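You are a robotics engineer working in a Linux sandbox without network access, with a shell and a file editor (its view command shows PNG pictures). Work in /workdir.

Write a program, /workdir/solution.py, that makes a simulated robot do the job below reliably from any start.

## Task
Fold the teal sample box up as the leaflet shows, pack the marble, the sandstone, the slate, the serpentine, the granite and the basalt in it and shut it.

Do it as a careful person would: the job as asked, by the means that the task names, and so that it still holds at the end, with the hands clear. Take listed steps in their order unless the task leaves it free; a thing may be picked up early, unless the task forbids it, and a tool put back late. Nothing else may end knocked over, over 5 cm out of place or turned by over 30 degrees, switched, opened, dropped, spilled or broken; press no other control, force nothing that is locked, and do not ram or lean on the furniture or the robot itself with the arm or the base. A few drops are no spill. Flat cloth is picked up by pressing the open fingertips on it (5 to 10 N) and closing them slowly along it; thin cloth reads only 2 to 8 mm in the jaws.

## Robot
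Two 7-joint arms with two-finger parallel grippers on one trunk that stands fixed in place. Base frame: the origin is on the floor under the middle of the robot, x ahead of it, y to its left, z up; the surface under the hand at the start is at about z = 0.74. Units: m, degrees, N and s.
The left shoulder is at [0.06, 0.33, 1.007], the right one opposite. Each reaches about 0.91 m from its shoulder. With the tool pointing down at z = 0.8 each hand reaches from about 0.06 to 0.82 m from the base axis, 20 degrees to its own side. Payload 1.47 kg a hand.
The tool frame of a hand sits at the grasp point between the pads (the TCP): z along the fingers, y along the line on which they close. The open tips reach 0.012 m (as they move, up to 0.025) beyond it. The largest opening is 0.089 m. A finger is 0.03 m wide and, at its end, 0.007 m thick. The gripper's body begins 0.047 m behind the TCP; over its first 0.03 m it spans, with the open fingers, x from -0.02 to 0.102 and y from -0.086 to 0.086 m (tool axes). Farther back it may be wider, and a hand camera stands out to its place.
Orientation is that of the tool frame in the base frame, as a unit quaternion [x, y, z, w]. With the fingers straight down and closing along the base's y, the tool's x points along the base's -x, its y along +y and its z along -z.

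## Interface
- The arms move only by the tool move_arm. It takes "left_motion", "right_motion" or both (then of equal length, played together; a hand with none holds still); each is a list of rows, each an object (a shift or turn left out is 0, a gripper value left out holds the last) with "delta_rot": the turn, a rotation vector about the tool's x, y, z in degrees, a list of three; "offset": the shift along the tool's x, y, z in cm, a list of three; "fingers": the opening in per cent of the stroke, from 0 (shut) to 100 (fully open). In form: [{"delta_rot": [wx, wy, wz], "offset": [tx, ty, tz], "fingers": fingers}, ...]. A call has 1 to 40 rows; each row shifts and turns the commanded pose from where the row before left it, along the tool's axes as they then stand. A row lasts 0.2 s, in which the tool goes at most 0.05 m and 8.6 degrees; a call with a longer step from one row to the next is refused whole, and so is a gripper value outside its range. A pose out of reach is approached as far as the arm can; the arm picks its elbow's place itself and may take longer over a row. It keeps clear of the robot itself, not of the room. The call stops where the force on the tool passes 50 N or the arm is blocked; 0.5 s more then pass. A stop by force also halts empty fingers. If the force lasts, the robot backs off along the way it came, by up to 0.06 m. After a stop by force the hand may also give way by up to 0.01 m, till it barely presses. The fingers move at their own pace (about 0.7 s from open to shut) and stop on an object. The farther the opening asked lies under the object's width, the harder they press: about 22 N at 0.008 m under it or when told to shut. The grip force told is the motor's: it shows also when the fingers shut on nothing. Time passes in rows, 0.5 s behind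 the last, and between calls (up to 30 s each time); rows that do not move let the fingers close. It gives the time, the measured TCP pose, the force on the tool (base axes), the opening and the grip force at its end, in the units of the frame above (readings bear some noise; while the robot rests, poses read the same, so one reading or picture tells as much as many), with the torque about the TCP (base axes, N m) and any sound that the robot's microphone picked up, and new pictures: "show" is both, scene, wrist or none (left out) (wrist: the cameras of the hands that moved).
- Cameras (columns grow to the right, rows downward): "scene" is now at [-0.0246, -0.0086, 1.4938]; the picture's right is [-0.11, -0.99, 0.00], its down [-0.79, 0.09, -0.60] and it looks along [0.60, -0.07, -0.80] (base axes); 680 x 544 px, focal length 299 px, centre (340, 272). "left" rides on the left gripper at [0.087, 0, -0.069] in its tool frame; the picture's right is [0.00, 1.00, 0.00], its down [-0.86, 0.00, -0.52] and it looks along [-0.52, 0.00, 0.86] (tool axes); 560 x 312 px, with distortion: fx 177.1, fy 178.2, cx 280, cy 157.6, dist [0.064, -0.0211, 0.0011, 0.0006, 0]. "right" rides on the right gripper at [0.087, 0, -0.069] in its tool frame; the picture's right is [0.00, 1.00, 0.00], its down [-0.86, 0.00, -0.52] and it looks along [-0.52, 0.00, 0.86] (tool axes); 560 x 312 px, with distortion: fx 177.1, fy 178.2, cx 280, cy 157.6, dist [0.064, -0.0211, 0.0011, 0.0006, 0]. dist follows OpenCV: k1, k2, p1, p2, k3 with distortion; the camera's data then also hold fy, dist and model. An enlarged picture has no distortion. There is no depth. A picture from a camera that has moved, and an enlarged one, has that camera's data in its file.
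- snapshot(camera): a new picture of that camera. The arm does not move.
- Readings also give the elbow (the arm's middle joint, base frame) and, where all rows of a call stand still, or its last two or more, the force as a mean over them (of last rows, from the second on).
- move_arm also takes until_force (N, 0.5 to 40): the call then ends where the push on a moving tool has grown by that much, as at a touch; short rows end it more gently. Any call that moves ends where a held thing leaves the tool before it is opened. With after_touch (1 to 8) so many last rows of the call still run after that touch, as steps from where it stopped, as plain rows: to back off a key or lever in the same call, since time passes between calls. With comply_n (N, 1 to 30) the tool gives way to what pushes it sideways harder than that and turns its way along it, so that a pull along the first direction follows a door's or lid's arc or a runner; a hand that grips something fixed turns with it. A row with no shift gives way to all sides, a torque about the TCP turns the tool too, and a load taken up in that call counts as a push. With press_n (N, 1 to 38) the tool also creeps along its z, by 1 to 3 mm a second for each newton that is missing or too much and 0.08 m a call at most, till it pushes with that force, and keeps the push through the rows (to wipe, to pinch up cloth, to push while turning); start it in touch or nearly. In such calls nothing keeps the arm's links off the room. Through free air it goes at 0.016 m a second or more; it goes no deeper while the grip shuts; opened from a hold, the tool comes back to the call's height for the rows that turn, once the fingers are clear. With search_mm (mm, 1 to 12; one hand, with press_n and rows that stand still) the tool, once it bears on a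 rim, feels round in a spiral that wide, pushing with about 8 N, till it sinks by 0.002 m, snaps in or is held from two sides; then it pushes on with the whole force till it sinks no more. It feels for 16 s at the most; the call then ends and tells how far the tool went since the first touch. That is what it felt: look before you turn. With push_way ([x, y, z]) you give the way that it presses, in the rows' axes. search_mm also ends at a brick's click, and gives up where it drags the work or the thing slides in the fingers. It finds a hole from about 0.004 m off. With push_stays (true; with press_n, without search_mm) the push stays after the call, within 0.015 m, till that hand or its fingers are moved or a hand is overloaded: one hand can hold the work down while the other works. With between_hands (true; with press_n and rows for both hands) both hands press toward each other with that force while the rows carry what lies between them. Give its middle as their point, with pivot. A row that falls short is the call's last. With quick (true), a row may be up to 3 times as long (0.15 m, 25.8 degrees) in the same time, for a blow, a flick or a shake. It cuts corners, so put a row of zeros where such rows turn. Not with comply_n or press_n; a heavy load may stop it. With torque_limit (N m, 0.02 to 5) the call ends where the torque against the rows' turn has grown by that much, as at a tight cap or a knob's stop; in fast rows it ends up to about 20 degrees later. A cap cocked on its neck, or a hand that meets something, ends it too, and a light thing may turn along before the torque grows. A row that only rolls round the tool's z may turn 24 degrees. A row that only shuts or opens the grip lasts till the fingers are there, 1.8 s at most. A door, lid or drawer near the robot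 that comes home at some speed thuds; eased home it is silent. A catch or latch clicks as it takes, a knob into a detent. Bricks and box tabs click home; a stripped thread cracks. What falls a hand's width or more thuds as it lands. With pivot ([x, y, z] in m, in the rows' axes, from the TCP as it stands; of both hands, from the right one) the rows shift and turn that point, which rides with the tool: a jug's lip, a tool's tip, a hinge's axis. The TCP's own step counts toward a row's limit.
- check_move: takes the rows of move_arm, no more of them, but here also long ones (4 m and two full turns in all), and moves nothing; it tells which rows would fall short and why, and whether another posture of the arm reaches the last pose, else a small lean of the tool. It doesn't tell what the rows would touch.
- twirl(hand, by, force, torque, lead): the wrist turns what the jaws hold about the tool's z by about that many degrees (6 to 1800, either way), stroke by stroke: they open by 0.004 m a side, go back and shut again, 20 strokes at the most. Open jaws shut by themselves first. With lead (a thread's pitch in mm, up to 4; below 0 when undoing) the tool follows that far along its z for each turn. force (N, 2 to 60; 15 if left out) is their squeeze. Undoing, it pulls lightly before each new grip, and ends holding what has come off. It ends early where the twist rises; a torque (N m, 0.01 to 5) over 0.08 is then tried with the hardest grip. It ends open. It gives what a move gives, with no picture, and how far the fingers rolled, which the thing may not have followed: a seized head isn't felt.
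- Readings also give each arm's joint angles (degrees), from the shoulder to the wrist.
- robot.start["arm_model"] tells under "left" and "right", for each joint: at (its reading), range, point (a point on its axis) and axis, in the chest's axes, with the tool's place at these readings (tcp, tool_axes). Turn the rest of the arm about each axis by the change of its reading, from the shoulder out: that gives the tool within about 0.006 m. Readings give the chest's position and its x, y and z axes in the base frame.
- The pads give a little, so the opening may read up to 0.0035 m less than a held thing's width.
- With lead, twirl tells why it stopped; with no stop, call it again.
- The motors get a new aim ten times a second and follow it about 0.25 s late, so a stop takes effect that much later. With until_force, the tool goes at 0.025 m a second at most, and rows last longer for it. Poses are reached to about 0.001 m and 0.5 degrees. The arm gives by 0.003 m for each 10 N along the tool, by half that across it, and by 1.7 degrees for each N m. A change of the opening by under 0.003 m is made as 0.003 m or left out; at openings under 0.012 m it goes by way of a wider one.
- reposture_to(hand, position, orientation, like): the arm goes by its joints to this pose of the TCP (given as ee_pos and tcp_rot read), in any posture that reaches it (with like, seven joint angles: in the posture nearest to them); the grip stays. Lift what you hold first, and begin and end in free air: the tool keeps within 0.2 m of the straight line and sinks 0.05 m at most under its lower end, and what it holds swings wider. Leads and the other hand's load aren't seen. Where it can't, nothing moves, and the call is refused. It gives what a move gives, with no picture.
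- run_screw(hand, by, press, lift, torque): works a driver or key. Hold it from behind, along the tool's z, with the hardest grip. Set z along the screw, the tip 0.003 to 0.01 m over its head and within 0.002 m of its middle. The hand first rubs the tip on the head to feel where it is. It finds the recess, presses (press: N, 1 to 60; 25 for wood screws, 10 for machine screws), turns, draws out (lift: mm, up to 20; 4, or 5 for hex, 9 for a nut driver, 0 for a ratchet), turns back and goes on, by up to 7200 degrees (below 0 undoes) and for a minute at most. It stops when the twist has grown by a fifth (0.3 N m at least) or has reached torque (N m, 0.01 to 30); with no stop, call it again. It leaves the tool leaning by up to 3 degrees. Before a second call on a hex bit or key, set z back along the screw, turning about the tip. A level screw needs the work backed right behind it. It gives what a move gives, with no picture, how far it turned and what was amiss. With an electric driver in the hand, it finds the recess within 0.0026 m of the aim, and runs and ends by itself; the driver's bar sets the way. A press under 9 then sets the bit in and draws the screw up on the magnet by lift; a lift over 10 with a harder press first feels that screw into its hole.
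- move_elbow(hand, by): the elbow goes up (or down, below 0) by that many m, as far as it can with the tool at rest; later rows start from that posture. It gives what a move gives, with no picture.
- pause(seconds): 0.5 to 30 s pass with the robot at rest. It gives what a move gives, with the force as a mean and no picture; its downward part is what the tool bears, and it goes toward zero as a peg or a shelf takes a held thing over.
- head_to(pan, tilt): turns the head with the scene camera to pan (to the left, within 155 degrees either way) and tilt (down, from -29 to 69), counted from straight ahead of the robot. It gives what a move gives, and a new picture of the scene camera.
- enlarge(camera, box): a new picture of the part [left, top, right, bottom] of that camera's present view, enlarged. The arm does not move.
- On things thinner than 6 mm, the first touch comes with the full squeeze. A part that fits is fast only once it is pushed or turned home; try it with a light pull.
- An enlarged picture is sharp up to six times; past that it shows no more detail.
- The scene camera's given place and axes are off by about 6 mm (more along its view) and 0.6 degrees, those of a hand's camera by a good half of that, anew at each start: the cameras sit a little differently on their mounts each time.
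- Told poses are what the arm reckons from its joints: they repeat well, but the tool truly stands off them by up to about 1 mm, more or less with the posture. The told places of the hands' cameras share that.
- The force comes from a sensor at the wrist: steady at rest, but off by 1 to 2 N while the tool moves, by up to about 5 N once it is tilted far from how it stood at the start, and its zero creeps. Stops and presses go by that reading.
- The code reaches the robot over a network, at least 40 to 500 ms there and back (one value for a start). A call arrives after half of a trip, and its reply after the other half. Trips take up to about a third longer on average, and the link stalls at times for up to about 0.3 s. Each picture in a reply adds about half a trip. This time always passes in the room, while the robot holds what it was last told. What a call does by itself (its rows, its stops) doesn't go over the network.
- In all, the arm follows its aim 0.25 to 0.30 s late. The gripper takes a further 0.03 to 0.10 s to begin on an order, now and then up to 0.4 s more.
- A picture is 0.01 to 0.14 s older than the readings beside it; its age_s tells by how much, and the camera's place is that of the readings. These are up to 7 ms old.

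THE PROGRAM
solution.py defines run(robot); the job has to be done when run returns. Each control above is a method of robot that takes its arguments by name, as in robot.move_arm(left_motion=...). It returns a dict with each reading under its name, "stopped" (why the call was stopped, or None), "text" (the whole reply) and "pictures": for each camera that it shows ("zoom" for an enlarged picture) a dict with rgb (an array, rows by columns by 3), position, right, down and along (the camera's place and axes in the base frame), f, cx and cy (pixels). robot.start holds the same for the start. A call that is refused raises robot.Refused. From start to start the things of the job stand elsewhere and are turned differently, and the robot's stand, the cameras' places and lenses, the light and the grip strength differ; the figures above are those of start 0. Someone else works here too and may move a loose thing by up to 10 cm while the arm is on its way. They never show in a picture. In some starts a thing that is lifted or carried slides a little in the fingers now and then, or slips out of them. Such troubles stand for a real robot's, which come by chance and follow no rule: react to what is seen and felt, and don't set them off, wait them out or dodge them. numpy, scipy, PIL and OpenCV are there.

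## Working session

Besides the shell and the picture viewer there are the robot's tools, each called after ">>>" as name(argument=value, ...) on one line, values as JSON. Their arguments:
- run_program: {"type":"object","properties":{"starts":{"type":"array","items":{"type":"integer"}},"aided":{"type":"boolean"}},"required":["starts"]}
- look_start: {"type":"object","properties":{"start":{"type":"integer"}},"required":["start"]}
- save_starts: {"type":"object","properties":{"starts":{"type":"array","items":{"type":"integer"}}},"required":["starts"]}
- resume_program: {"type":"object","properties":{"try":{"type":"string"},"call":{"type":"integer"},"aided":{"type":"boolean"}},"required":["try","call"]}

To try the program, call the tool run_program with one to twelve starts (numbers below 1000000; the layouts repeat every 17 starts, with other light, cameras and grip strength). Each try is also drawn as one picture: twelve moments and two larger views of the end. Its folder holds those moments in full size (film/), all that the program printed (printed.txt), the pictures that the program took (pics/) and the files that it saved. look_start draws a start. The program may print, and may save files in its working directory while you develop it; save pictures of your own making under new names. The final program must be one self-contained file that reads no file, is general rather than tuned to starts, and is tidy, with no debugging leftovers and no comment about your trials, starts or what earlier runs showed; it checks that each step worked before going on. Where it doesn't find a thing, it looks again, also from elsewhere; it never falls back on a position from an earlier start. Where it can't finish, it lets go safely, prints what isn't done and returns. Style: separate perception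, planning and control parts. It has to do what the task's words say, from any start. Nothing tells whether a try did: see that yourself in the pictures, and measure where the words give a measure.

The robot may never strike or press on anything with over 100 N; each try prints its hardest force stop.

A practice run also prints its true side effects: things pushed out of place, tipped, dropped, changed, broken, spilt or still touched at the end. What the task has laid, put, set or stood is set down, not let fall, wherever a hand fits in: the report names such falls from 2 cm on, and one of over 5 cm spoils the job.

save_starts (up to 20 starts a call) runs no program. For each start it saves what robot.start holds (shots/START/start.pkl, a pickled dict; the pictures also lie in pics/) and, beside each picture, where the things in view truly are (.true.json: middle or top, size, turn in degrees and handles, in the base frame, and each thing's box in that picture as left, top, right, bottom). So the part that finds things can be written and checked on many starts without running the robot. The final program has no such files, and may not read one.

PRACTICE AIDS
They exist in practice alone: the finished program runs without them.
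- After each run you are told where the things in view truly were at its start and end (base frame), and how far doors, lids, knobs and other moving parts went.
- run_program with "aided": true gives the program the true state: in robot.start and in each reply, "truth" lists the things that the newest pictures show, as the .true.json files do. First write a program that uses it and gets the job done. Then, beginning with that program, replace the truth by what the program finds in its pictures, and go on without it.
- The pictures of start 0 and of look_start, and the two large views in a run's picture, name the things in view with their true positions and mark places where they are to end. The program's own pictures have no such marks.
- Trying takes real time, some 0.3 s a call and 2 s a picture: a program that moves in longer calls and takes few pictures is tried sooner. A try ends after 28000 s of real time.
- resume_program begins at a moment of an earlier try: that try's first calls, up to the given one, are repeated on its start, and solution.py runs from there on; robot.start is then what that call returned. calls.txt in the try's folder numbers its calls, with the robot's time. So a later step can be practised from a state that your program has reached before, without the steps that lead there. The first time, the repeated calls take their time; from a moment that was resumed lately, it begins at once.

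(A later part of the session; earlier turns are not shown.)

```bash
cd /workdir && cat src/c_see2.py
```

```text
def hanging_on(name):
    """The panel and all that hang on it."""
    family = [name]
    for other, panel in PANELS.items():
        if panel.parent in family:
            family.append(other)
    return family


def search_fold(box, view, name, low, high):
    """The fold of one panel, within the range, that explains the view best."""
    family = hanging_on(name)
    radius = max(np.max((PANELS[other].outline - PANELS[name].hinge) @ PANELS[name].outward) for other in family)
    trials = [box.but(folds={name: fold}) for fold in np.arange(low, high + 1, min(3, np.degrees(4 / radius)))]
    hull = view.project(np.vstack([trial.corners(family) for trial in trials]))
    first, last = np.maximum(hull.min(0), 0), np.minimum(hull.max(0), view.size - 1)
    pitch = max(4, np.sqrt(abs(np.prod(last - first)) / 1500))
    pixels = np.mgrid[first[0]:last[0]:pitch, first[1]:last[1]:pitch].reshape(2, -1).T
    rays, teal = view.rays(pixels), sample(view.teal, pixels) - 0.5

    def score(trial):
        covered = MODEL.cast(trial.placements(), view.place, rays)[0] >= 0
        surprise = abs(trial.folds[name] - box.folds[name]) / 30
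        return teal[covered].sum() * pitch ** 2 / 40 + np.sum(support(trial, view, family) - 0.3) - surprise

    return max(trials, key=score)


def fit_box(box, view, moved):
    """The box as the view shows it, given how it last stood and the ranges of the folds that may have changed."""
    for shifts, turns in (((0,), (0,)), (np.arange(-30, 31, 5.0), np.arange(-10, 11, 2.0)),
                          (np.arange(-160, 161, 10.0), np.arange(-48, 49, 4.0))):
        found = search_box(box, view, shifts, turns) if len(shifts) > 1 else box
        found = refine_box(found, view, [], (10, 6, 3))
        for name in PANELS:
            if name in moved:
                found = search_fold(found, view, name, *moved[name])
        found = refine_box(found, view, list(PANELS)[1:], (8, 5, 3, 2))
        if np.mean(support(found, view)) > 0.7:
            return found
    return None


def refine_box(box, view, names, reaches):
    def make(values):
        return box.but([*values[:2], box.origin[2]], values[2], dict(zip(names, values[3:])))

    start = [*box.origin[:2], box.yaw, *(box.folds[name] for name in names)]
    return adjust(make, start, [10, 10, 3] + [2] * len(names), [view], reaches)[0]


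def stray_teal(box, before, now):
    """The area in mm² of teal that a view shows where neither the box nor the earlier, like view had any."""
    known = (before.teal > 0.3).astype(np.uint8)
    for name in PANELS:
        cv2.fillConvexPoly(known, cv2.convexHull(now.project(box.corners([name])).astype(np.int32)), 1)
    stray = (now.teal > 0.7) & (cv2.dilate(known, np.ones((9, 9), np.uint8)) == 0)
    stray = cv2.erode(stray.astype(np.uint8), np.ones((2, 2), np.uint8))
    return stray.sum() * (np.linalg.norm(box.origin - now.place) / now.focal[0]) ** 2


class TableMap:
    """A map of the table's top and of the leaflet on it, from a whole scene view of the flat blank."""

    CELL, CORNER, SHAPE = 4.0, np.array([100.0, -700.0]), (240, 350)

    def __init__(self, view, box):
        self.height = box.origin[2]
        self.cells = np.indices(self.SHAPE).transpose(1, 2, 0) * self.CELL + self.CORNER
        pixels = view.project(self.at_height(self.height))
        _, green, blue = cv2.split(sample(view.rgb, pixels))
        blank = self.hull(self.index(box.corners())[:, ::-1])
        around = cv2.dilate(blank, self.disc(100)) > blank
        yellow = (green - blue) / (green + 10)
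        wood = (yellow > 0.65 * np.percentile(yellow[around], 70)) & (green > 0.7 * np.median(green[around]))
        wood = cv2.morphologyEx((wood & view.shows(pixels)).astype(np.uint8), cv2.MORPH_OPEN, self.disc(16))
        parts = cv2.connectedComponents(wood)[1]
        top = self.hull(np.argwhere(np.isin(parts, parts[around & (wood > 0)]))[:, ::-1])
        near = (cv2.dilate(blank, self.disc(16)) == 0) & (cv2.dilate(top, self.disc(100)) > 0)
        teal = (sample(view.teal, pixels) > 0.2) & near
        drawings = cv2.morphologyEx(teal.astype(np.uint8), cv2.MORPH_OPEN, self.disc(12))
        self.leaflet = cv2.dilate(self.hull(np.argwhere(drawings)[:, ::-1]), np.ones((23, 23), np.uint8))
        self.room = cv2.distanceTransform(top & ~self.leaflet, cv2.DIST_L2, 5) * self.CELL

    def disc(self, radius):
        return cv2.getStructuringElement(cv2.MORPH_ELLIPSE, (2 * int(radius / self.CELL) + 1,) * 2)

    def hull(self, cells):
        mask = np.zeros(self.SHAPE, np.uint8)
        return cv2.fillConvexPoly(mask, cv2.convexHull(cells.astype(np.int32)), 1) if len(cells) else mask

    def at_height(self, height):
        return np.dstack([self.cells, np.full(self.SHAPE, height)])

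    def index(self, points):
        return np.clip(np.round((points[..., :2] - self.CORNER) / self.CELL), 0, np.array(self.SHAPE) - 1).astype(int)

    def margin(self, points):
        """How far each point lies from the table's edges and from the leaflet."""
        index = self.index(np.asarray(points))
        return self.room[index[..., 0], index[..., 1]]

    def leaflet_points(self):
        """Points on upright walls round the leaflet."""
        rim = self.cells[self.leaflet > cv2.erode(self.leaflet, self.disc(4))][::4]
        return np.array([(x, y, self.height + w) for x, y in rim for w in range(0, 281, 20)]).reshape(-1, 3)


def stone_probes(size, step):
    """For each edge of a block's top, foot and label, pairs of points a step inside and outside it."""
    length, width, height = size
    rectangles = [(length, width, 0, height), (length, width, 0, 0), (*LABEL_SIZE, LABEL_OFFSET, height)]
    probes = []
    for long, short, offset, level in rectangles:
        for normal in np.array([(1, 0), (0, 1), (-1, 0), (0, -1)]):
            run = np.linspace(-0.42, 0.42, 7)[:, None] * normal[::-1]
            line = (normal / 2 + run) * (long, short) + (0, offset)
            probes.append([np.column_stack([line + side * step * normal, np.full(7, level)]) for side in (-1, 1)])
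    return np.array(probes)


def search_stone(view, stone, shifts, turns, step):
    """The place and turn, out of those given, at which a block's edges show best, with how well (0 to 1)."""
    scale = view.focal[0] / np.linalg.norm(stone.origin - view.place)
    image = cv2.GaussianBlur(np.log(view.rgb + 25), (0, 0), max(0.5, 0.5 * step * scale))
    probes = stone_probes(stone.size, step)
    origins = stone.origin + np.array([(x, y, 0) for x in shifts for y in shifts])
    centres = view.project(origins) - view.project(stone.origin)
    best = (-1, stone)
    for yaw in stone.yaw + turns:
        trial = stone.but(stone.origin, yaw)
        eye = trial.local(view.place)
        facing = np.array([eye[0], eye[1], -eye[0], -eye[1]]) - np.tile(stone.size[:2] / 2, 2) > 0.12 * eye[2]
        colours = sample(image, centres[:, None, None, None] + view.project(trial.origin + probes @ trial.axes.T)).mean(3)
        steps = colours[:, :, 0] - colours[:, :, 1]
        contrast = np.where(np.arange(12) < 8, np.linalg.norm(steps, axis=-1), np.maximum(steps[..., 2] * 1.5, 0))
        weights = np.r_[np.ones(4), facing, np.array([0.3, 0.5, 0.3, 0.8]) * (stone.size[2] == STONE_SIZE[2])]
        scores = contrast / (contrast + 0.25) @ weights / weights.sum()
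        if scores.max() > best[0]:
            best = (scores.max(), trial.but(origins[scores.argmax()], yaw))
    return best


def fit_stone(view, guess, shift, twist):
    """The stone within a shift and a twist of the guess, and how well it shows."""
    _, stone = search_stone(view, guess, np.arange(-shift, shift + 1, 3.0), np.arange(-twist, twist + 1, 8.0), 2.5)
    _, stone = search_stone(view, stone, np.arange(-3, 3.1, 1), np.arange(-6, 6.1, 2), 1.6)
    score, stone = search_stone(view, stone, np.arange(-1, 1.1, 0.33), np.arange(-2, 2.1, 0.7), 1.3)
    return stone, score


def stone_colours(view, stone):
    """The logarithms of the colours of the stone's top and of its label's paper."""
    def patch(middle, half):
        grid = np.mgrid[-1:1:15j, -1:1:7j].reshape(2, -1).T * half + (0, middle)
        top = np.column_stack([grid, np.full(len(grid), stone.size[2])])
        return sample(view.rgb, view.project(stone.origin + top @ stone.axes.T))

    return np.log(patch(-9, (22, 7)).mean(0) + 5), np.log(np.percentile(patch(LABEL_OFFSET, (21, 5)), 80, axis=0) + 5)


def spot_stones(view, table, box):
    """The sightings of blocks on the table around the box."""
    top = table.at_height(table.height + STONE_SIZE[2])
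    pixels = view.project(top)
    grey = np.log(view.rgb[..., 1] + 25)
    busy = np.hypot(cv2.Sobel(grey, -1, 1, 0), cv2.Sobel(grey, -1, 0, 1))
    hidden = np.zeros(grey.shape, np.uint8)
    for name in PANELS:
        cv2.fillConvexPoly(hidden, cv2.convexHull(view.project(box.corners([name])).astype(np.int32)), 1)
    busy = np.clip(busy - 0.3, 0, 1) * (cv2.dilate(hidden, np.ones((11, 11), np.uint8)) == 0)
    busy = sample(cv2.GaussianBlur(busy, (0, 0), 2), pixels) * (table.room > 0) * view.shows(pixels)
    busy = cv2.GaussianBlur(busy, (0, 0), 11 / table.CELL)
    peaks = (busy == cv2.dilate(busy, table.disc(28))) & (busy > 0.04) & view.shows(pixels, 25) & (table.room > 10)
    found = []
    for place in top[peaks][np.argsort(-busy[peaks])][:9]:
        stone, score = fit_stone(view, Stone([*place[:2], table.height], 0), 15, 180)
        if score > 0.4:
            found.append(Sighting(stone, score, *stone_colours(view, stone)))
    return found


def name_stones(sightings, white, names):
    """Tells by their colours which of the sightings are these stones."""
    distinct = []
    for sighting in sorted(sightings, key=lambda one: -one.score):
        if all(np.linalg.norm(sighting.stone.origin - other.stone.origin) > 30 for other in distinct):
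            distinct.append(sighting)
    costs = np.array([[np.linalg.norm(one.colour - white - STONE_COLOURS[name]) + 2 * max(0, 0.55 - one.score)
                       for one in distinct] for name in names]).reshape(len(names), -1)
    return {names[row]: distinct[column].stone for row, column in zip(*linear_sum_assignment(np.minimum(costs, 0.5)))
            if costs[row, column] < 0.35}


class Eyes:
    """Takes pictures and keeps what has been learnt about the cameras."""

    def __init__(self, robot):
        self.robot = robot
        self.mounts = {name: np.zeros(6) for name in ("scene", *HAND.values())}
        self.scene = self.window = self.last_look = self.white = None

    def snapshot(self, camera):
        view = View(self.robot.snapshot(camera=camera)["pictures"][camera], camera, self.mounts[camera])
        if camera == "scene":
            self.scene = view
        return view

    def enlarge(self, window):
        return View(self.robot.enlarge(camera="scene", box=window)["pictures"]["zoom"], "scene", self.mounts["scene"])

    def window_on(self, points, least=0.25):
        """A part of the scene picture that holds these points and has at least that share of its width."""
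        pixels, size = self.scene.project(np.atleast_2d(points)), self.scene.size
        span = size * np.clip(np.max((np.ptp(pixels, axis=0) + 16) / size), least, 1)
        corner = np.clip((pixels.min(0) + pixels.max(0) - span) / 2, 0, size - span)
        return [int(value) for value in (*corner, *(corner + span))]

    def look_at(self, guesses, moved):
        """The box after a step that may have changed these folds, or None. The likelier guess comes first."""
        for least in (0.25, 0.4):
            self.window = self.window_on(np.vstack([guess.corners() for guess in guesses]), least)
            self.last_look = self.enlarge(self.window)
            for guess in guesses:
                found = fit_box(guess, self.last_look, moved)
                if found:
                    return found
        return None

    def box_has_moved(self, box):
        return stray_teal(box, self.last_look, self.enlarge(self.window)) > 300

    def find_blank(self):
        """The flat blank, looked for with the head as it stands and then turned."""
        for head in (None, (0, 55), (25, 50), (-25, 50)):
            if head:
                self.robot.head_to(pan=head[0], tilt=head[1])
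            guess = search_box(Box((530, 0, TABLE_Z), 0), self.snapshot("scene"), np.arange(-270, 271, 10.0),
                               np.arange(-60, 61, 4.0))
            found = self.look_at([guess], {})
            if found:
                return found
        raise Trouble("the flat box is not to be seen")

    def find_stones(self, names, table, box):
        """Those of the stones that can be seen on the table."""
        sightings, found = [], {}
        for x, y in ((560, 300), (560, -290), (760, -200), (760, 250), (400, 400), (400, -400), (400, 0), (700, -500),
                     (650, 500)):
            sightings += spot_stones(self.enlarge(self.window_on([x, y, table.height], 0.28)), table, box)
            if sightings:
                best = sorted(sightings, key=lambda one: -one.score)[:3]
                white = np.median([one.paper for one in best], axis=0) if self.white is None else self.white
                found = name_stones(sightings, white, names)
                if len(found) == len(names):
                    self.white = white
                    break
        return found

    def check_stone(self, s, guess):
        """The stone near the guess as a hand's camera sees it, or None."""
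        stone, score = fit_stone(self.snapshot(HAND[s]), guess, 6, 8)
        return stone if score > 0.36 else None
```

```bash
cd /workdir && cat src/d_plan.py
```

```text
# ======================================================================================================================
# Planning
# ======================================================================================================================

Pose = namedtuple("Pose", "place axes opening")
Transfer = namedtuple("Transfer", "hand width opening goal slide")

FULL_GAP, FINGER_HALF, FINGER_BACK = 88.8, 15.5, 13.5
SHOULDER, WRIST_BACK, WRIST_OFFSET, ARM_SPAN = np.array([60.0, 330.0, 1007.0]), 150.0, 76.0, 649.0

# The outer four places are filled with the fingers at the stone's ends, then the middle two with them at its sides.
# The last stone is lowered farther back and slid forward, as there is no room for a finger in front of its place.
OUTER_SLOTS = ((26, 63), (26, -63), (-23, -63), (-23, 63))
MIDDLE_SLOTS = ((-19, 0), (29, 0))
LAST_SLIDE = 9


def tip_depth(gap):
    """How far the fingertips reach beyond the TCP at this opening."""
    return np.sqrt(55 ** 2 - (gap / 2 - 9) ** 2) - 29.3


def tool_axes(fingers, camera):
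    """The tool's axes, from the way that the fingers point and the side that the camera is on."""
    z = unit(fingers)
    x = unit(camera - (z @ camera) * z)
    return np.column_stack([x, np.cross(z, x), z])


def outward(s, tilt=0):
    """Closing along u, with the camera, and by the tilt the wrist, toward side s."""
    return tool_axes((0, -s * sin(tilt), -cos(tilt)), (0, s, 0))


def leaning(lean):
    """Closing along v, with the camera toward the lid and the wrist leaning toward the front."""
    return tool_axes((sin(lean), 0, -cos(lean)), (1, 0, 0))


def tip_pose(frame, point, axes, gap=0, opening=None, x=0):
    """The pose that has the middle between the fingertips, or their edge at x, at a point of the frame."""
    axes = frame.axes @ axes
    return Pose(frame.point(*point) - axes @ (x, 0, tip_depth(gap)), axes, gap if opening is None else opening)


def raised(pose, height):
    return pose._replace(place=pose.place + height * UP)


def tip_height(pose):
    return pose.place[2] + tip_depth(0) * pose.axes[2, 2]


def park_pose(s):
    return Pose(np.array([360.0, s * 470.0, 1000.0]), leaning(0), 0)


def between(first, second, share):
    twist = Rotation.from_matrix(first.axes.T @ second.axes).as_rotvec()
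    return Pose(first.place + share * (second.place - first.place),
                first.axes @ Rotation.from_rotvec(share * twist).as_matrix(), second.opening)


def strain(s, pose):
    """How near the pose lies to the arm's limits, which are at 1."""
    camera, fingers = pose.axes[:, 0], pose.axes[:, 2]
    arm = pose.place - WRIST_BACK * fingers - SHOULDER * (1, s, 1)
    across = arm - (arm @ fingers) * fingers
    span = np.hypot(np.linalg.norm(across) - WRIST_OFFSET, arm @ fingers)
    roll = np.degrees(np.arccos(np.clip(min(unit(across) @ camera, 0.9 * camera[0]), -1, 1)))
    return max(1 - (ARM_SPAN - span) / 90, (roll - 100) / 70, (300 - span) / 100, 0)


def clearance(poses, gap, points, held=None):
    """The least distance from the points to the hand, and to the stone that it holds, at these poses."""
    half, tip = gap / 2, tip_depth(gap)
    body = max(52, half + 42)
    blocks = [(-FINGER_HALF, half, tip - 40, FINGER_HALF, half + 7, tip), (-8, half, tip - 40, 8, half + FINGER_BACK, tip - 8),
              (-FINGER_HALF, 0, tip - 52, FINGER_HALF, half + 20, tip - 40), (-FINGER_HALF, 0, -47, FINGER_HALF, body, tip - 52),
              (-20, 0, -150, 30, body, -47), (30, 0, -101, 106, 25, -66), (-57, 0, -123, -20, 35, -83), (-50, 0, -260, 50, 50, -123)]
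    if held:
        blocks.append((-held / 2, 0, tip - 14, held / 2, half, tip + 6))
    low, high = np.split(np.array(blocks)[:, None], 2, axis=2)
    least = 100.0
    for pose in poses:
        local = (points - pose.place) @ pose.axes
        local[:, 1] = np.abs(local[:, 1])
        local = local[np.all((local > (-160, -1, -360)) & (local < (210, 190, 130)), axis=1)]
        outside = np.maximum(low - local, local - high)
        distances = np.linalg.norm(np.maximum(outside, 0), axis=2) + np.minimum(outside.max(2), 0)
        least = distances.min(initial=least)
    return least


def awkwardness(s, poses, gap, points, room=10):
    """The strain of the poses, and more for each mm by which the hand has less than that room."""
    return max(strain(s, pose) for pose in poses) + 0.25 * max(0, room - clearance(poses, gap, points))


def card_points(box):
    """Points all over the panels other than the floor."""
    grid = np.mgrid[-176:284:7, -161:162:7].reshape(2, -1).T
    flat = np.vstack([grid, MODEL.points])
    owner = np.r_[MODEL.panel_at(grid), MODEL.owner]
    flat, owner = flat[owner > 0], owner[owner > 0]
    axes, shifts = (part[owner] for part in box.placements())
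    return np.einsum("nij,nj->ni", axes, np.column_stack([flat, np.full(len(flat), CARD / 2)])) + shifts


def stone_points(stones):
    grid = np.mgrid[-0.5:0.5:9j, -0.5:0.5:7j, 0.4:1:2j].reshape(3, -1).T
    return np.vstack([np.zeros((0, 3))] + [stone.origin + (grid * stone.size) @ stone.axes.T for stone in stones])


def floor_corners(box):
    return box.corners(["floor"])


def calibration_poses(box, s):
    """Three poses out of which a hand's camera sees the whole flat blank, each from another side."""
    middle = Frame(box.point(50, 0, 0), 0)
    return [Pose(middle.point(*place), axes, FULL_GAP) for place, axes in (
        ((-30, s * 70, 240), outward(s)), ((-20, s * 120, 220), tool_axes((0, -s * sin(25), -cos(25)), (1, 0, 0))),
        ((-90, 0, 240), tool_axes((sin(15), 0, -cos(15)), (0, -s, 0))))]


# ---- Sides and ears --------------------------------------------------------------------------------------------------

def floor_hold(box, s, u, w):
    return tip_pose(box, (u, s * 45, w), outward(s, 12))


def side_finger(box, s, u, v, w):
    """The shut fingers with their narrow face toward the side, their inner edge at v."""
    return tip_pose(box, (u, s * v, w), outward(s), x=-FINGER_HALF)


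def side_place(box, s, points):
    """Where along the side the finger has room beside the card's edge, and how much."""
    room = {u: clearance([side_finger(box, s, u, SIDE_EDGE + 6, 0)], 0, points) for u in range(-50, 51, 10)}
    u = max(room, key=lambda place: min(room[place], 10) - abs(place) / 50)
    return u, room[u]


def edge_arc(box, s, u, edge, table):
    """The way of the side's edge as it starts to rise."""
    heights = [0.7, 1.4, 2.1, 2.8, 3.6, 4.6, 6, *np.arange(8, 29, 2.6)]
    return [side_finger(box, s, u, edge - 50 + np.sqrt(50 ** 2 - w * w), table + w) for w in heights]


def side_strokes(box, s, u, edge, table, top):
    """From under the lifted edge to upright, on to the top angle, and back."""
    hinge = SIDE_HINGE + edge - SIDE_EDGE

    def against(angle, radius):
        return side_finger(box, s, u, hinge + radius * cos(angle) + 1.5 * sin(angle),
                           table + 1.5 + radius * sin(angle) - 1.5 * cos(angle))

    up = [side_finger(box, s, u, hinge + 55, table + 1.5)] + [
        side_finger(box, s, u, hinge + 51 * cos(angle) + 1.5 * sin(angle), table + 1.5 + 48 * (sin(angle) - sin(14)))
        for angle in range(14, 91, 4)]
    over = [against(angle, 40) for angle in np.linspace(100, top, 12)]
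    back = [against(angle, 41) for angle in np.linspace(top - 10, 90, 7)] + [side_finger(box, s, u, 140, 42)]
    return up, over, back


def side_grip(box, s, u, w, lean):
    """Over the side wall, astride it, and closing on it."""
    def at(v, rise, gap):
        return tip_pose(box, (u, s * v, w + rise), leaning(lean), gap)

    return at(116, 70 - w, 44), at(116, 0, 44), [at(113.5, 0, 24), at(SIDE_HINGE, 0, 12)] + [at(SIDE_HINGE, 0, 0)] * 2


def ear_strokes(box, s, end, pinch):
    """Down beside the ear, round with it till it lies along the side, pinching the two together, and away."""
    def at(inward, along, gap, w=8):
        return tip_pose(box, (EAR_HINGE[end] - end * along, s * (SIDE_HINGE - inward + gap / 2), w), leaning(0), gap)

    def pushing(angle):
        share = np.clip((angle - 20) / 40, 0, 1)
        inward = 45 * sin(angle) - 1.5 * cos(angle) - np.interp(share, (0, 1), (FINGER_BACK, 7))
        along = -45 * cos(angle) - 1.5 * sin(angle) - np.interp(share, (0, 1), (8, FINGER_HALF))
        return at(inward, along, max(0, inward + 16))

    down = [at(-42, -45, 0, 70), at(-42, -45, 0, 24)]
    sweep = [at(-32, -45, 0, 22), at(-28, -45, 0)] + [pushing(angle) for angle in range(0, 91, 10)]
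    sweep += [at(42, -6, 56), at(39, 5, 52), at(35, 14, 42), at(28, 21, 32)]
    squeeze = [at(21, 26, 22.5)] + [at(pinch - 1.5, 30, pinch)] * 2
    away = [at(28, 21, 36), at(39, 5, 54), at(42, -15, 56), at(42, -25, 56), at(42, -25, 56, 85)]
    return down, sweep, squeeze, away


# ---- Front and back wall ---------------------------------------------------------------------------------------------

def pitch_path(box, grip, end, top, slide=0):
    """Tips the held box up over one end's hinge, so that the table bends that crease; it slides forward meanwhile."""
    hinge = box.point(end * WALL_HINGE, 0, CARD / 2)
    path = []
    for angle in np.linspace(0, top, int(top / 5) + 1):
        tilt = turn(box.axes[:, 1], end * angle)
        shift = min(1, angle / 10) * UP - slide * angle / top * box.axes[:, 0]
        path.append(Pose(hinge + tilt @ (grip.place - hinge) + shift, tilt @ grip.axes, grip.opening))
    return path


def roll_strokes(box, s):
    """Down before the front flap, up with it till it stands, and over its top till the inner wall hangs inside."""
    outline = np.array([(7, 0), (-7, 0), (FINGER_BACK, 8), (-FINGER_BACK, 8)])

    def at(u, w):
        return tip_pose(box, (u, s * 30, w), outward(s, 15), x=FINGER_HALF)

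    def pushing(angle):
        top = min(90, angle - min(12, angle / 2))
        radius, normal = 30 + 6 * min(1, angle / 90), np.array([-cos(angle), sin(angle)])
        touch = np.array([-WALL_HINGE + 7.5 * sin(top) + radius * sin(angle), 52 + 7.5 * cos(top) + radius * cos(angle)])
        return at(*(touch + normal * (1.5 + np.max(outline @ -normal)) - (2 * np.clip((angle - 50) / 40, 0, 1), 0)))

    rest = min(box.folds["front wall"], 30)
    up = [at(-WALL_HINGE - FINGER_BACK - 107 * cos(angle) - 1.5 * sin(angle), max(107 * sin(angle) - 23, 5))
          for angle in np.linspace(rest, 88, 17)]
    down = [at(-192, 70), at(-192, max(107 * sin(rest) - 23, 5))]
    return down, up, [pushing(angle) for angle in range(5, 161, 5)], [at(-30, 14), at(-24, 7)]


def pinch_strokes(box, s):
    """Astride the doubled front wall, squeezing its foot with a little rocking, off it again and onto its top."""
    def at(u, w, gap, opening=None, lean=0):
        return tip_pose(box, (u, s * 78, w), tool_axes((sin(lean), 0, -cos(lean)), (0, s, 0)), gap, opening)

    down = [at(-51, 80, 52), at(-51, 15, 52), at(-50, 6, 52)]
    squeeze = [at(-52, 6, 36)] * 3 + [at(-55, 6, 24, 22)] * 4 + [at(-58, 6, 18, 0)] * 6 + [at(-59, 6, 16, 0)] * 6
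    rock = [at(-59, 7, 16, 0, 5)] * 6 + [at(-59, 7.5, 16, 0, 8)] * 4 + [at(-59, 6, 16, 0)] * 6
    off = [at(-62.5, 7, 12)] * 3 + [at(-62.5, 7, 20)] * 3
    onto = [at(-62.5, 65, 20)] + [at(-62.5, 65, 0)] * 3 + [at(-62.5, 57, 0)]
    return down, squeeze, rock, off, onto


# ---- Stones ----------------------------------------------------------------------------------------------------------

def stone_pose(stone, width, w, opening):
    """The fingertips w above the stone's foot, closing across the size that is this wide."""
    camera = (0, 1, 0) if width == stone.size[0] else (1, 0, 0)
    return tip_pose(stone, (0, 0, w), tool_axes(-UP, camera), width, opening)


def half_turned(stone):
    return stone.but(stone.origin, stone.yaw + 180)


def best_grip(stone, width, s, points):
    """The easiest grip of a hand across a width: its awkwardness, whether it is turned round, and the opening."""
    return min((awkwardness(s, [stone_pose(turned, width, w, 0) for w in (6, 30, 60)], width + spare, points, 4)
                + (16 - spare) / 40, flip, width + spare)
               for flip, turned in enumerate((stone, half_turned(stone))) for spare in (16, 9))


def slot_stone(box, slot):
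    return Stone(box.point(*slot, CARD), box.yaw + 90)


def carry_path(s, start, end, box, width, points):
    """The lowest way on which the held stone and the hand keep clear, round the lid if need be."""
    first, last = box.local(start.place), box.local(end.place)
    wide = np.sign(first[1]) * max(250, abs(first[1]))
    headings = [np.degrees(np.arctan2(pose.axes[1, 0], pose.axes[0, 0])) for pose in (start, end)]
    options = []
    for rise, via in itertools.product((30, 64, 90, 130, 170), ([], [(last[0], wide)], [(first[0], wide), (last[0], wide)])):
        corners = np.array([first[:2], *via, last[:2]])
        run = np.r_[0, np.cumsum(np.linalg.norm(np.diff(corners, axis=0), axis=1))]
        count = int(max(run[-1] / 30, abs(headings[1] - headings[0]) / 8)) + 2
        path = [Pose(box.point(*(np.interp(share * run[-1], run, axis) for axis in corners.T), first[2] + rise),
                     turn(UP, min(1, share / 0.8) * (headings[1] - headings[0])) @ start.axes, start.opening)
                for share in np.linspace(0, 1, count)]
        lack = max(0, 8 - clearance(path, width, points, held=STONE_SIZE[:2].sum() - width))
        options.append((lack + 50 * max(0, max(strain(s, pose) for pose in path) - 1), len(options), path))
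        if options[-1][0] == 0:
            break
    return min(options)[2]


def free_spot(stone, s, box, table, others):
    """The nearest place on the table where the stone is in nothing's way, or None."""
    shifts = np.mgrid[-300:301:20, -300:301:20, 0:1].reshape(3, -1).T
    places = stone.origin + shifts[np.argsort(np.linalg.norm(shifts, axis=1))]
    free = (table.margin(places) > 70) & (s * box.local(places)[:, 1] > 275)
    for other in others:
        free &= np.linalg.norm(places - other.origin, axis=1) > 105
    for place in places[free]:
        if strain(s, Pose(place + 30 * UP, leaning(0), 0)) < 0.3:
            return Stone([*place[:2], table.height], stone.yaw, stone.size)
    return None


# ---- Lid -------------------------------------------------------------------------------------------------------------

def on_lid(wall, lid, along, off=0):
    """(u, w) of a point of the lid, along it from its hinge and off it to the inside; both slopes from the table."""
    return np.array([WALL_HINGE + WALL * cos(wall) + along * cos(lid) - off * sin(lid),
                     CARD / 2 + WALL * sin(wall) + along * sin(lid) + off * cos(lid)])


def slope(box):
    """The mean slope of the open back wall and lid."""
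    return box.folds["back wall"] + 0.7 * box.folds["lid"]


def wing_strokes(box, s, top):
    """Down behind the wing, up with it till the lid stands, gripping it, folding it in, and letting go."""
    axes = tool_axes((0, -s * sin(20), -cos(20)), (0, -s, 0))
    hinge = on_lid(88, 90, 80)

    def behind(angle, gap, back=0, rise=0):
        u, w = on_lid(angle, angle, 107)
        return tip_pose(box, (u + 1.5 + back - gap / 2, s * 137, w - np.interp(angle, (40, 88), (20, 27)) + rise), axes, gap)

    def holding(angle, gap=3, opening=0, rise=0):
        swing = turn(UP, s * angle)
        return tip_pose(box, (hinge[0], s * WING_HINGE, hinge[1] + rise) + swing @ (0, s * 30, 0), swing @ axes, gap, opening)

    down = [behind(slope(box), 64, 14, 50), behind(slope(box), 64, 14)]
    up = [behind(angle, np.interp(angle, (40, 88), (64, 24))) for angle in np.linspace(slope(box), 88, 10)]
    grip = [holding(0, 10, 10)] + [holding(0)] * 3
    fold = [holding(angle) for angle in np.linspace(0, top, 16)]
    away = [holding(angle) for angle in np.linspace(top, 62, 7)] + [holding(62, 3, 22)] * 3 + [holding(62, 22, 22, 85)]
    return down, up, grip, fold, away


def tuck_strokes(box, s, top):
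    """Down behind the tuck flap, up with it, gripping it, folding it in, and letting go."""
    def axes(lean):
        return tool_axes((sin(lean), 0, -cos(lean)), (0, -s, 0))

    def behind(angle, gap, back=0, rise=0):
        u, w = on_lid(angle, angle, 164)
        return tip_pose(box, (u + 1.5 + back - gap / 2, 0, w - 20 + rise), axes(0), gap)

    def holding(angle, lean, gap=3, opening=0, radius=16):
        u, w = on_lid(angle, angle, LID - 2)
        return tip_pose(box, (u - radius * sin(lean), 0, w + radius * cos(lean)), axes(lean), gap, opening)

    down = [behind(slope(box), 70, 20, 50), behind(slope(box), 70, 20)]
    up = [behind(angle, np.interp(angle, (45, 65), (70, 30))) for angle in np.linspace(slope(box), 65, 5)]
    grip = [holding(65, 0, 16, 16, 20), holding(65, 0, 6, 6)] + [holding(65, 0)] * 3
    fold = [holding(65 - 15 * share, (top - 40) * share) for share in np.linspace(0, 1, 14)]
    away = [holding(50, lean) for lean in np.linspace(top - 40, 28, 7)] + [holding(50, 28, 3, 26)] * 3
    return down, up, grip, fold, away + [holding(50, 28, 26, 26, 100)]


def lid_corner(box, s, point, lean, wing, back=0, arm=28):
    """Open fingers astride the lid's side edge: one behind the lid, the other holding the wing folded so far."""
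    tilt = turn((0, -1, 0), lean)
    on_top = np.array([WING_HINGE - arm, -1.5 - back])
    on_wing = np.array([WING_HINGE + arm * cos(wing) + 1.5 * sin(wing), arm * sin(wing) - 1.5 * cos(wing)])
    across = unit(on_wing - on_top)
    out = np.array([across[1], -across[0]])

    def in_box(flat):
        return tilt @ (-flat[1], s * flat[0], 0)

    middle = (point[0], 0, point[1]) + in_box((on_top + on_wing) / 2 + FINGER_HALF * out)
    return tip_pose(box, middle, tool_axes(tilt @ -UP, in_box(out)), np.linalg.norm(on_wing - on_top))


def guide_strokes(box, s):
    """Down behind the lid's corner, up with it, forward till the wing is inside the side wall, and letting go."""
    def behind(angle, back=0, rise=0):
        point = on_lid(angle, angle, LID) + (0, rise - np.interp(angle, (45, 90), (18, 40)))
        return lid_corner(box, s, point, 0, 25, back, 32)

    def guiding(lid, wing, back=0):
        return lid_corner(box, s, on_lid(90, lid, np.interp(lid, (115, 150), (80, 76))), min(lid - 90, 28), wing, back)

    down = [behind(slope(box), 18, 55), behind(slope(box), 18)]
    up = [behind(angle) for angle in np.linspace(slope(box), 90, 10)]
    forward = [guiding(90, wing) for wing in (40, 55, 70, 85, 96)]
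    forward += [guiding(lid, np.interp(lid, (135, 145), (96, 94))) for lid in range(93, 157, 3)]
    return down, up, forward, [guiding(156, 60), guiding(146, 60, 2), guiding(136, 60, 6), guiding(122, 60, 30)]


def backstop(box, s):
    """Shut fingers down behind the back wall, and up to it."""
    axes = tool_axes((0, -s * sin(40), -cos(40)), (1, 0, 0))
    return [tip_pose(box, point, axes) for point in ((105, s * 20, 150), (105, s * 10, 25), (85, s * 10, 25))]


def tongs(box, s, front, back):
    """The open fingertips at two points (u, w) a little to side s of the middle."""
    way = unit(back - front)
    u, w = (front + back) / 2
    return tip_pose(box, (u, s * 10, w), tool_axes((way[1], 0, -way[0]), (0, s, 0)), np.linalg.norm(back - front))


def shut_strokes(box, s):
    """Astride the lid's front edge, folding the flap under and lowering it behind the front wall, and pressing home."""
    def astride(gape, flap, rise=0):
        on_flap = on_lid(90, 180 - gape, LID + 23 * cos(flap) + 1.5 * sin(flap), 23 * sin(flap) - 1.5 * cos(flap))
        return tongs(box, s, on_flap + (0, rise), on_lid(90, 180 - gape, 90, -1.5) + (0, rise))

    def pressing(gape, gap, lean):
        on_top = on_lid(90, 180 - gape, 90, -1.5)
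        return tongs(box, s, on_top - gap * np.array([cos(lean), sin(lean)]), on_top)

    gape, flap = 180 - box.folds["back wall"] - box.folds["lid"], box.folds["tuck flap"] - 3
    down = [astride(gape, flap, 60), astride(gape, flap, 8)]
    fold = [astride(gape + (26 - gape) * share ** 2, flap + (110 - flap) * share) for share in np.linspace(0.1, 1, 7)]
    fold += [astride(angle, 110) for angle in (23, 20, 17, 15)]
    return down, fold, [pressing(*state) for state in ((14, 48, 14), (12, 58, 8), (8, 62, 4), (3, 62, 0), (-0.7, 62, 0))]


def closing_place(box, table):
    """Where on the table both hands can best work the lid, clear of the leaflet."""
    leaflet = table.leaflet_points()

    def cost(place):
        there = box.but([*place, box.origin[2]], 0)
        hands = [awkwardness(s, wing_strokes(there, s, 90)[0] + guide_strokes(there, s)[0], 70, leaflet, 25) for s in HAND]
        return (max(hands) + awkwardness(RIGHT, tuck_strokes(there, RIGHT, 90)[0], 70, leaflet, 25) / 2
                + 0.1 * max(0, 28 - table.margin(floor_corners(there)).min()) + abs(place[0] - 490) / 50 + abs(place[1]) / 200)

    return box.but([*min(itertools.product(range(470, 561, 10), range(-90, 31, 15)), key=cost), box.origin[2]], 0)
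```

```bash
cd /workdir && cat src/e_control.py dev/wrap.py build.py
```

```text
# ======================================================================================================================
# Control
# ======================================================================================================================


class Arms:
    """Moves the hands through poses, and remembers the way that they came so that they can back out along it."""

    POSTURE = [5, -25, -10, 130, -5, 70, -15]

    def __init__(self, robot):
        self.robot = robot
        self.reading = robot.start
        self.aim = {s: self.pose(s)._replace(opening=None) for s in HAND}
        self.parked = set()
        self.trail = []
        self.clicks = 0

    def pose(self, s):
        return Pose(np.array(self.reading[HAND[s] + "_ee_pos"]) * 1000,
                    Rotation.from_quat(self.reading[HAND[s] + "_tcp_rot"]).as_matrix(), self.gap(s))

    def gap(self, s):
        return self.reading[HAND[s] + "_finger_gap"] * 1000

    def force(self, s):
        return np.array(self.reading[HAND[s] + "_contact_force"])

    def tip(self, s, frame, x=0):
        pose = self.pose(s)
        return frame.local(pose.place + pose.axes @ (x, 0, tip_depth(pose.opening)))

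    def resync(self, s):
        self.aim[s] = self.pose(s)._replace(opening=self.aim[s].opening)

    def call(self, control, **arguments):
        try:
            self.reading = getattr(self.robot, control)(**arguments)
        except self.robot.Refused as refusal:
            raise Trouble(f"the robot refused: {refusal}") from None
        self.clicks += sum(line.count("click") for line in self.reading["text"].splitlines() if "heard" in line)

    def wait(self, seconds):
        self.call("pause", seconds=seconds)

    def legs(self, paths, step, twist):
        """Cuts the hands' paths into common legs of at most one row each."""
        legs, now = [], {s: self.aim[s] for s in paths}
        for goals in (dict(zip(paths, poses)) for poses in zip(*paths.values())):
            count = max(1, *(int(np.ceil(max(np.linalg.norm(goal.place - now[s].place) / step,
                                             angle_between(now[s].axes, goal.axes) / twist) - 1e-6))
                             for s, goal in goals.items()))
            legs += [{s: between(now[s], goal, k / count) for s, goal in goals.items()} for k in range(1, count + 1)]
            now = goals
        return legs

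    def rows(self, s, poses):
        rows = []
        for last, pose in zip([self.aim[s]] + poses, poses):
            rows.append({"offset": ((pose.place - last.place) @ last.axes / 10).tolist(),
                         "delta_rot": Rotation.from_matrix(last.axes.T @ pose.axes).as_rotvec(degrees=True).tolist()})
            if pose.opening != last.opening:
                rows[-1]["fingers"] = float(np.clip(pose.opening / FULL_GAP * 100, 0, 100))
        return rows

    def move_together(self, paths, step=45, twist=8, holding=False, **options):
        """Plays the hands' paths, of equal length, together. Tells whether a touch that was asked for ended them."""
        self.parked -= set(paths)
        legs = self.legs(paths, step, twist)
        while legs:
            batch, legs = legs[:40], legs[40:]
            before = {s: self.aim[s]._replace(opening=self.gap(s) if self.aim[s].opening is None else self.aim[s].opening)
                      for s in paths}
            self.call("move_arm", **{HAND[s] + "_motion": self.rows(s, [leg[s] for leg in batch]) for s in paths}, **options)
            stopped = self.reading["stopped"]
            row = re.search(r"row (\d+)", stopped or "")
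            done = int(row.group(1)) if row else len(batch)
            self.trail += ([before] + batch)[:done]
            self.aim.update(batch[min(done, len(batch)) - 1])
            short = [float(lack) for lack in re.findall(r"short by ([\d.]+) m", self.reading["text"])]
            if stopped or short or "press_n" in options:
                for s in paths:
                    self.resync(s)
            if stopped and "as was asked" in stopped:
                return True
            if stopped and "held thing left" in stopped and not holding:
                legs = self.legs({s: [leg[s] for leg in batch[done - 1:] + legs] for s in paths}, step, twist)
            elif stopped:
                for s in paths:
                    self.aim[s] = self.aim[s]._replace(opening=None)
                raise Trouble(stopped)
            elif max(short, default=0) > 0.008:
                raise Trouble("a pose lies out of reach")
        return False

    def move(self, s, path, step=45, twist=8, **options):
        return self.move_together({s: path}, step, twist, **options)

    def press(self, s, newtons, way, path, **options):
        """Follows the path while pushing that way (base axes)."""
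        self.move(s, path, press_n=newtons, push_way=(way @ self.pose(s).axes).tolist(), **options)

    def bear(self, s, newtons, way, rows=8):
        """Pushes that way on the spot, and keeps the push till the hand moves again."""
        self.press(s, newtons, way, [self.aim[s]] * rows, push_stays=True)

    def open(self, s, gap):
        self.move(s, [self.aim[s]._replace(opening=gap)] * 3)

    def rise(self, s, level):
        """Straight up till the fingertips are at that level; ends any push."""
        self.resync(s)
        self.move(s, [raised(self.aim[s], max(0, level - tip_height(self.aim[s])))])
        self.resync(s)

    def approach(self, poses, level):
        """Brings the hands over these poses, not lower than the level, and down to them."""
        self.move_together({s: [raised(pose, max(0, level - tip_height(pose))), pose] for s, pose in poses.items()})

    def back_out(self):
        """Goes back the way that the hands came, which also undoes their grips."""
        trail, self.trail = self.trail[::-1], []
        for _, legs in itertools.groupby(trail, key=sorted):
            legs = list(legs)
            with suppress(Trouble):
                self.move_together({s: [leg[s] for leg in legs] for s in legs[0]})

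    def park(self, level):
        """Lifts the hands to the level and takes them out of the scene camera's view of the work."""
        for s in set(HAND) - self.parked:
            with suppress(Trouble):
                self.move(s, [raised(self.aim[s], max(0, level - tip_height(self.aim[s])))._replace(opening=self.rest_opening(s))])
        for s in set(HAND) - self.parked:
            with suppress(Trouble):
                self.move(s, [raised(park_pose(s), max(0, level - tip_height(park_pose(s))))])
            self.reposture(s)
        self.trail = []

    def rest_opening(self, s):
        return self.gap(s) if self.aim[s].opening is None else self.aim[s].opening

    def reposture(self, s):
        pose = park_pose(s)
        self.call("reposture_to", hand=HAND[s], position=(pose.place / 1000).tolist(),
                  orientation=Rotation.from_matrix(pose.axes).as_quat().tolist(), like=self.POSTURE)
        self.aim[s] = pose._replace(opening=self.aim[s].opening)
        self.parked.add(s)



# ---------------------------------------------------------------- dev wrapper
import pickle, base64, zlib, time, traceback
np.set_printoptions(precision=1, suppress=True, linewidth=220)
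RESUME = None
STOP_AFTER = None
LOG = open("log.txt", "w", buffering=1)
def log(*a): print(*a, file=LOG)
class Spy:
    def __init__(s, r): s.r = r; s.n = 0; s.start = r.start; s.Refused = r.Refused; s.truth = {}; s.job = None
    def __getattr__(s, name):
        def f(**kw):
            out = getattr(s.r, name)(**kw); s.n += 1
            if out.get("truth"):
                t = out["truth"]; t = t.get("things", t) if isinstance(t, dict) else t
                s.truth = {x["name"].replace("teal sample box ", "").replace("lid wing", "wing").replace("lid flap", "tuck flap"): x for x in t}
            if "left_ee_pos" in out and s.job.box is not None and name != "reposture_to":
                b = s.job.box; line = f"[{s.n}] {name[:4]} {traceback.extract_stack()[-1].name if 0 else [f.name for f in traceback.extract_stack() if f.name not in ('f','call','move','move_together','play','press','<lambda>','ach')][-1]}"
                for h in ("left", "right"):
                    if h + "_motion" in kw:
                        R = Rotation.from_quat(out[h + "_tcp_rot"]).as_matrix(); g = out[h + "_finger_gap"] * 1000
                        line += f" | {h[0]}{len(kw[h+'_motion'])} {b.local(np.array(out[h+'_ee_pos'])*1000+R[:,2]*tip_depth(g))} F{np.array(out[h+'_contact_force'])@b.axes} g{g:.1f}"
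                if out["stopped"]: line += " STOP " + out["stopped"][:110]
                for l in out["text"].splitlines():
                    if "out of reach" in l or "heard" in l: line += " ## " + l[:200]
                log(line)
            return out
        return f
def compare(job, spy):
    b, T = job.box, spy.truth; o = f"[{spy.n}] LOOK ({b.origin[0]:.1f},{b.origin[1]:.1f},{b.origin[2]:.1f},{b.yaw:.1f}) sup{np.mean(support(b, job.eyes.last_look)):.2f}"
    t = T.get("teal sample box")
    if t: o += f" err{b.origin[:2]-np.array(t['centre'][:2])*1000} {wrap(b.yaw-t['yaw']-90,180):.1f} tilt{t['tilt']}"
    for k, v in b.folds.items():
        tr = T.get(k, {}).get("now")
        if abs(v) > 2 or abs(tr or 0) > 2:
            o += f" {''.join(w[0] for w in k.split()) if ' ' in k else k}={v:.0f}" + (f"/{tr:.0f}" if tr is not None and abs(tr - v) > 1.5 else "")
    return o
class Stop(Exception): pass
def run(robot):
    spy = Spy(robot); job = spy.job = Job(spy); look, achieve, check, find = job.look, job.achieve, job.eyes.check_stone, job.eyes.find_stones
    skipping = [RESUME is not None]; t0 = time.time()
    def look2(guesses, moved):
        try: look(guesses, moved)
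        finally: pickle.dump((job.eyes.mounts, [(g.origin, g.yaw, g.folds) for g in guesses], moved, spy.truth), open(f"look{spy.n}.pkl", "wb"))
        log(compare(job, spy))
    def err(name, st):
        t = spy.truth.get(name); return f"{name[:4]}" + (f"{st.origin[:2]-np.array(t['centre'][:2])*1000}{wrap(st.yaw-t['yaw'],180):.0f}" if t else f"{st.origin[:2]}")
    def check2(s, guess, *a):
        st = check(s, guess, *a); name = job.goal.split()[2]
        log(f"[{spy.n}] CHECK", st and err(name, st), st and job.box.local(st.origin)); return st
    def find2(*a):
        f = find(*a); log(f"[{spy.n}] STONES", " ".join(err(n, s) for n, s in f.items())); return f
    def ach(goal, *a, **k):
        if skipping[0] and goal != RESUME[0]: return
        skipping[0] = False
        log(f"[{spy.n}] == {goal} ({time.time()-t0:.0f}s)")
        e = job.eyes
        pickle.dump((spy.n, goal, dict(box=(job.box.origin, job.box.yaw, job.box.folds), table=job.table.__dict__ | {"cells": None}, loose={n: (s.origin, s.yaw, s.size) for n, s in job.loose.items()},
                    packed=job.packed, locked=job.locked, mounts=e.mounts, white=e.white)), open(f"state{spy.n}.pkl", "wb"))
        achieve(goal, *a, **k)
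        if goal == STOP_AFTER: raise Stop
    job.look, job.achieve, job.eyes.check_stone, job.eyes.find_stones = look2, ach, check2, find2
    if RESUME:
        def survey():
            st = pickle.loads(zlib.decompress(base64.b64decode(RESUME[1])))
            job.box = Box(*st["box"]); job.table = TableMap.__new__(TableMap); job.table.__dict__.update(st["table"])
            job.table.cells = np.indices(TableMap.SHAPE).transpose(1, 2, 0) * TableMap.CELL + TableMap.CORNER
            job.loose = {n: Stone(*s) for n, s in st["loose"].items()}; job.packed, job.locked = st["packed"], st["locked"]
            job.eyes.mounts, job.eyes.white = st["mounts"], st["white"]; job.eyes.snapshot("scene")
            for s in HAND: job.arms.reposture(s)
            job.look([job.box], {})
        job.survey = survey
    try: job.do(); print("DONE", compare(job, spy))
    except Trouble as trouble: job.give_up(trouble)
    except Stop: print("stopped", compare(job, spy))
"""build.py final | dev [run state-number] [stop=goal]"""
import sys,glob,pickle,zlib,base64
s="".join(open(f).read() for f in sorted(glob.glob('/workdir/src/*.py')))
if sys.argv[1]=='dev':
    w=open('/workdir/dev/wrap.py').read(); a=[x for x in sys.argv[2:] if not x.startswith('stop=')]
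    for x in sys.argv[2:]:
        if x.startswith('stop='): w=w.replace("STOP_AFTER = None","STOP_AFTER = %r"%x[5:])
    if a:
        n,goal,st=pickle.load(open(f'/workdir/runs/{a[0]}/state{a[1]}.pkl','rb')); print(n,goal)
        w=w.replace("RESUME = None","RESUME = (%r,%r)"%(goal,base64.b64encode(zlib.compress(pickle.dumps(st))).decode()))
    s+=w
open('/workdir/solution.py','w').write(s); compile(s,'solution.py','exec')
```

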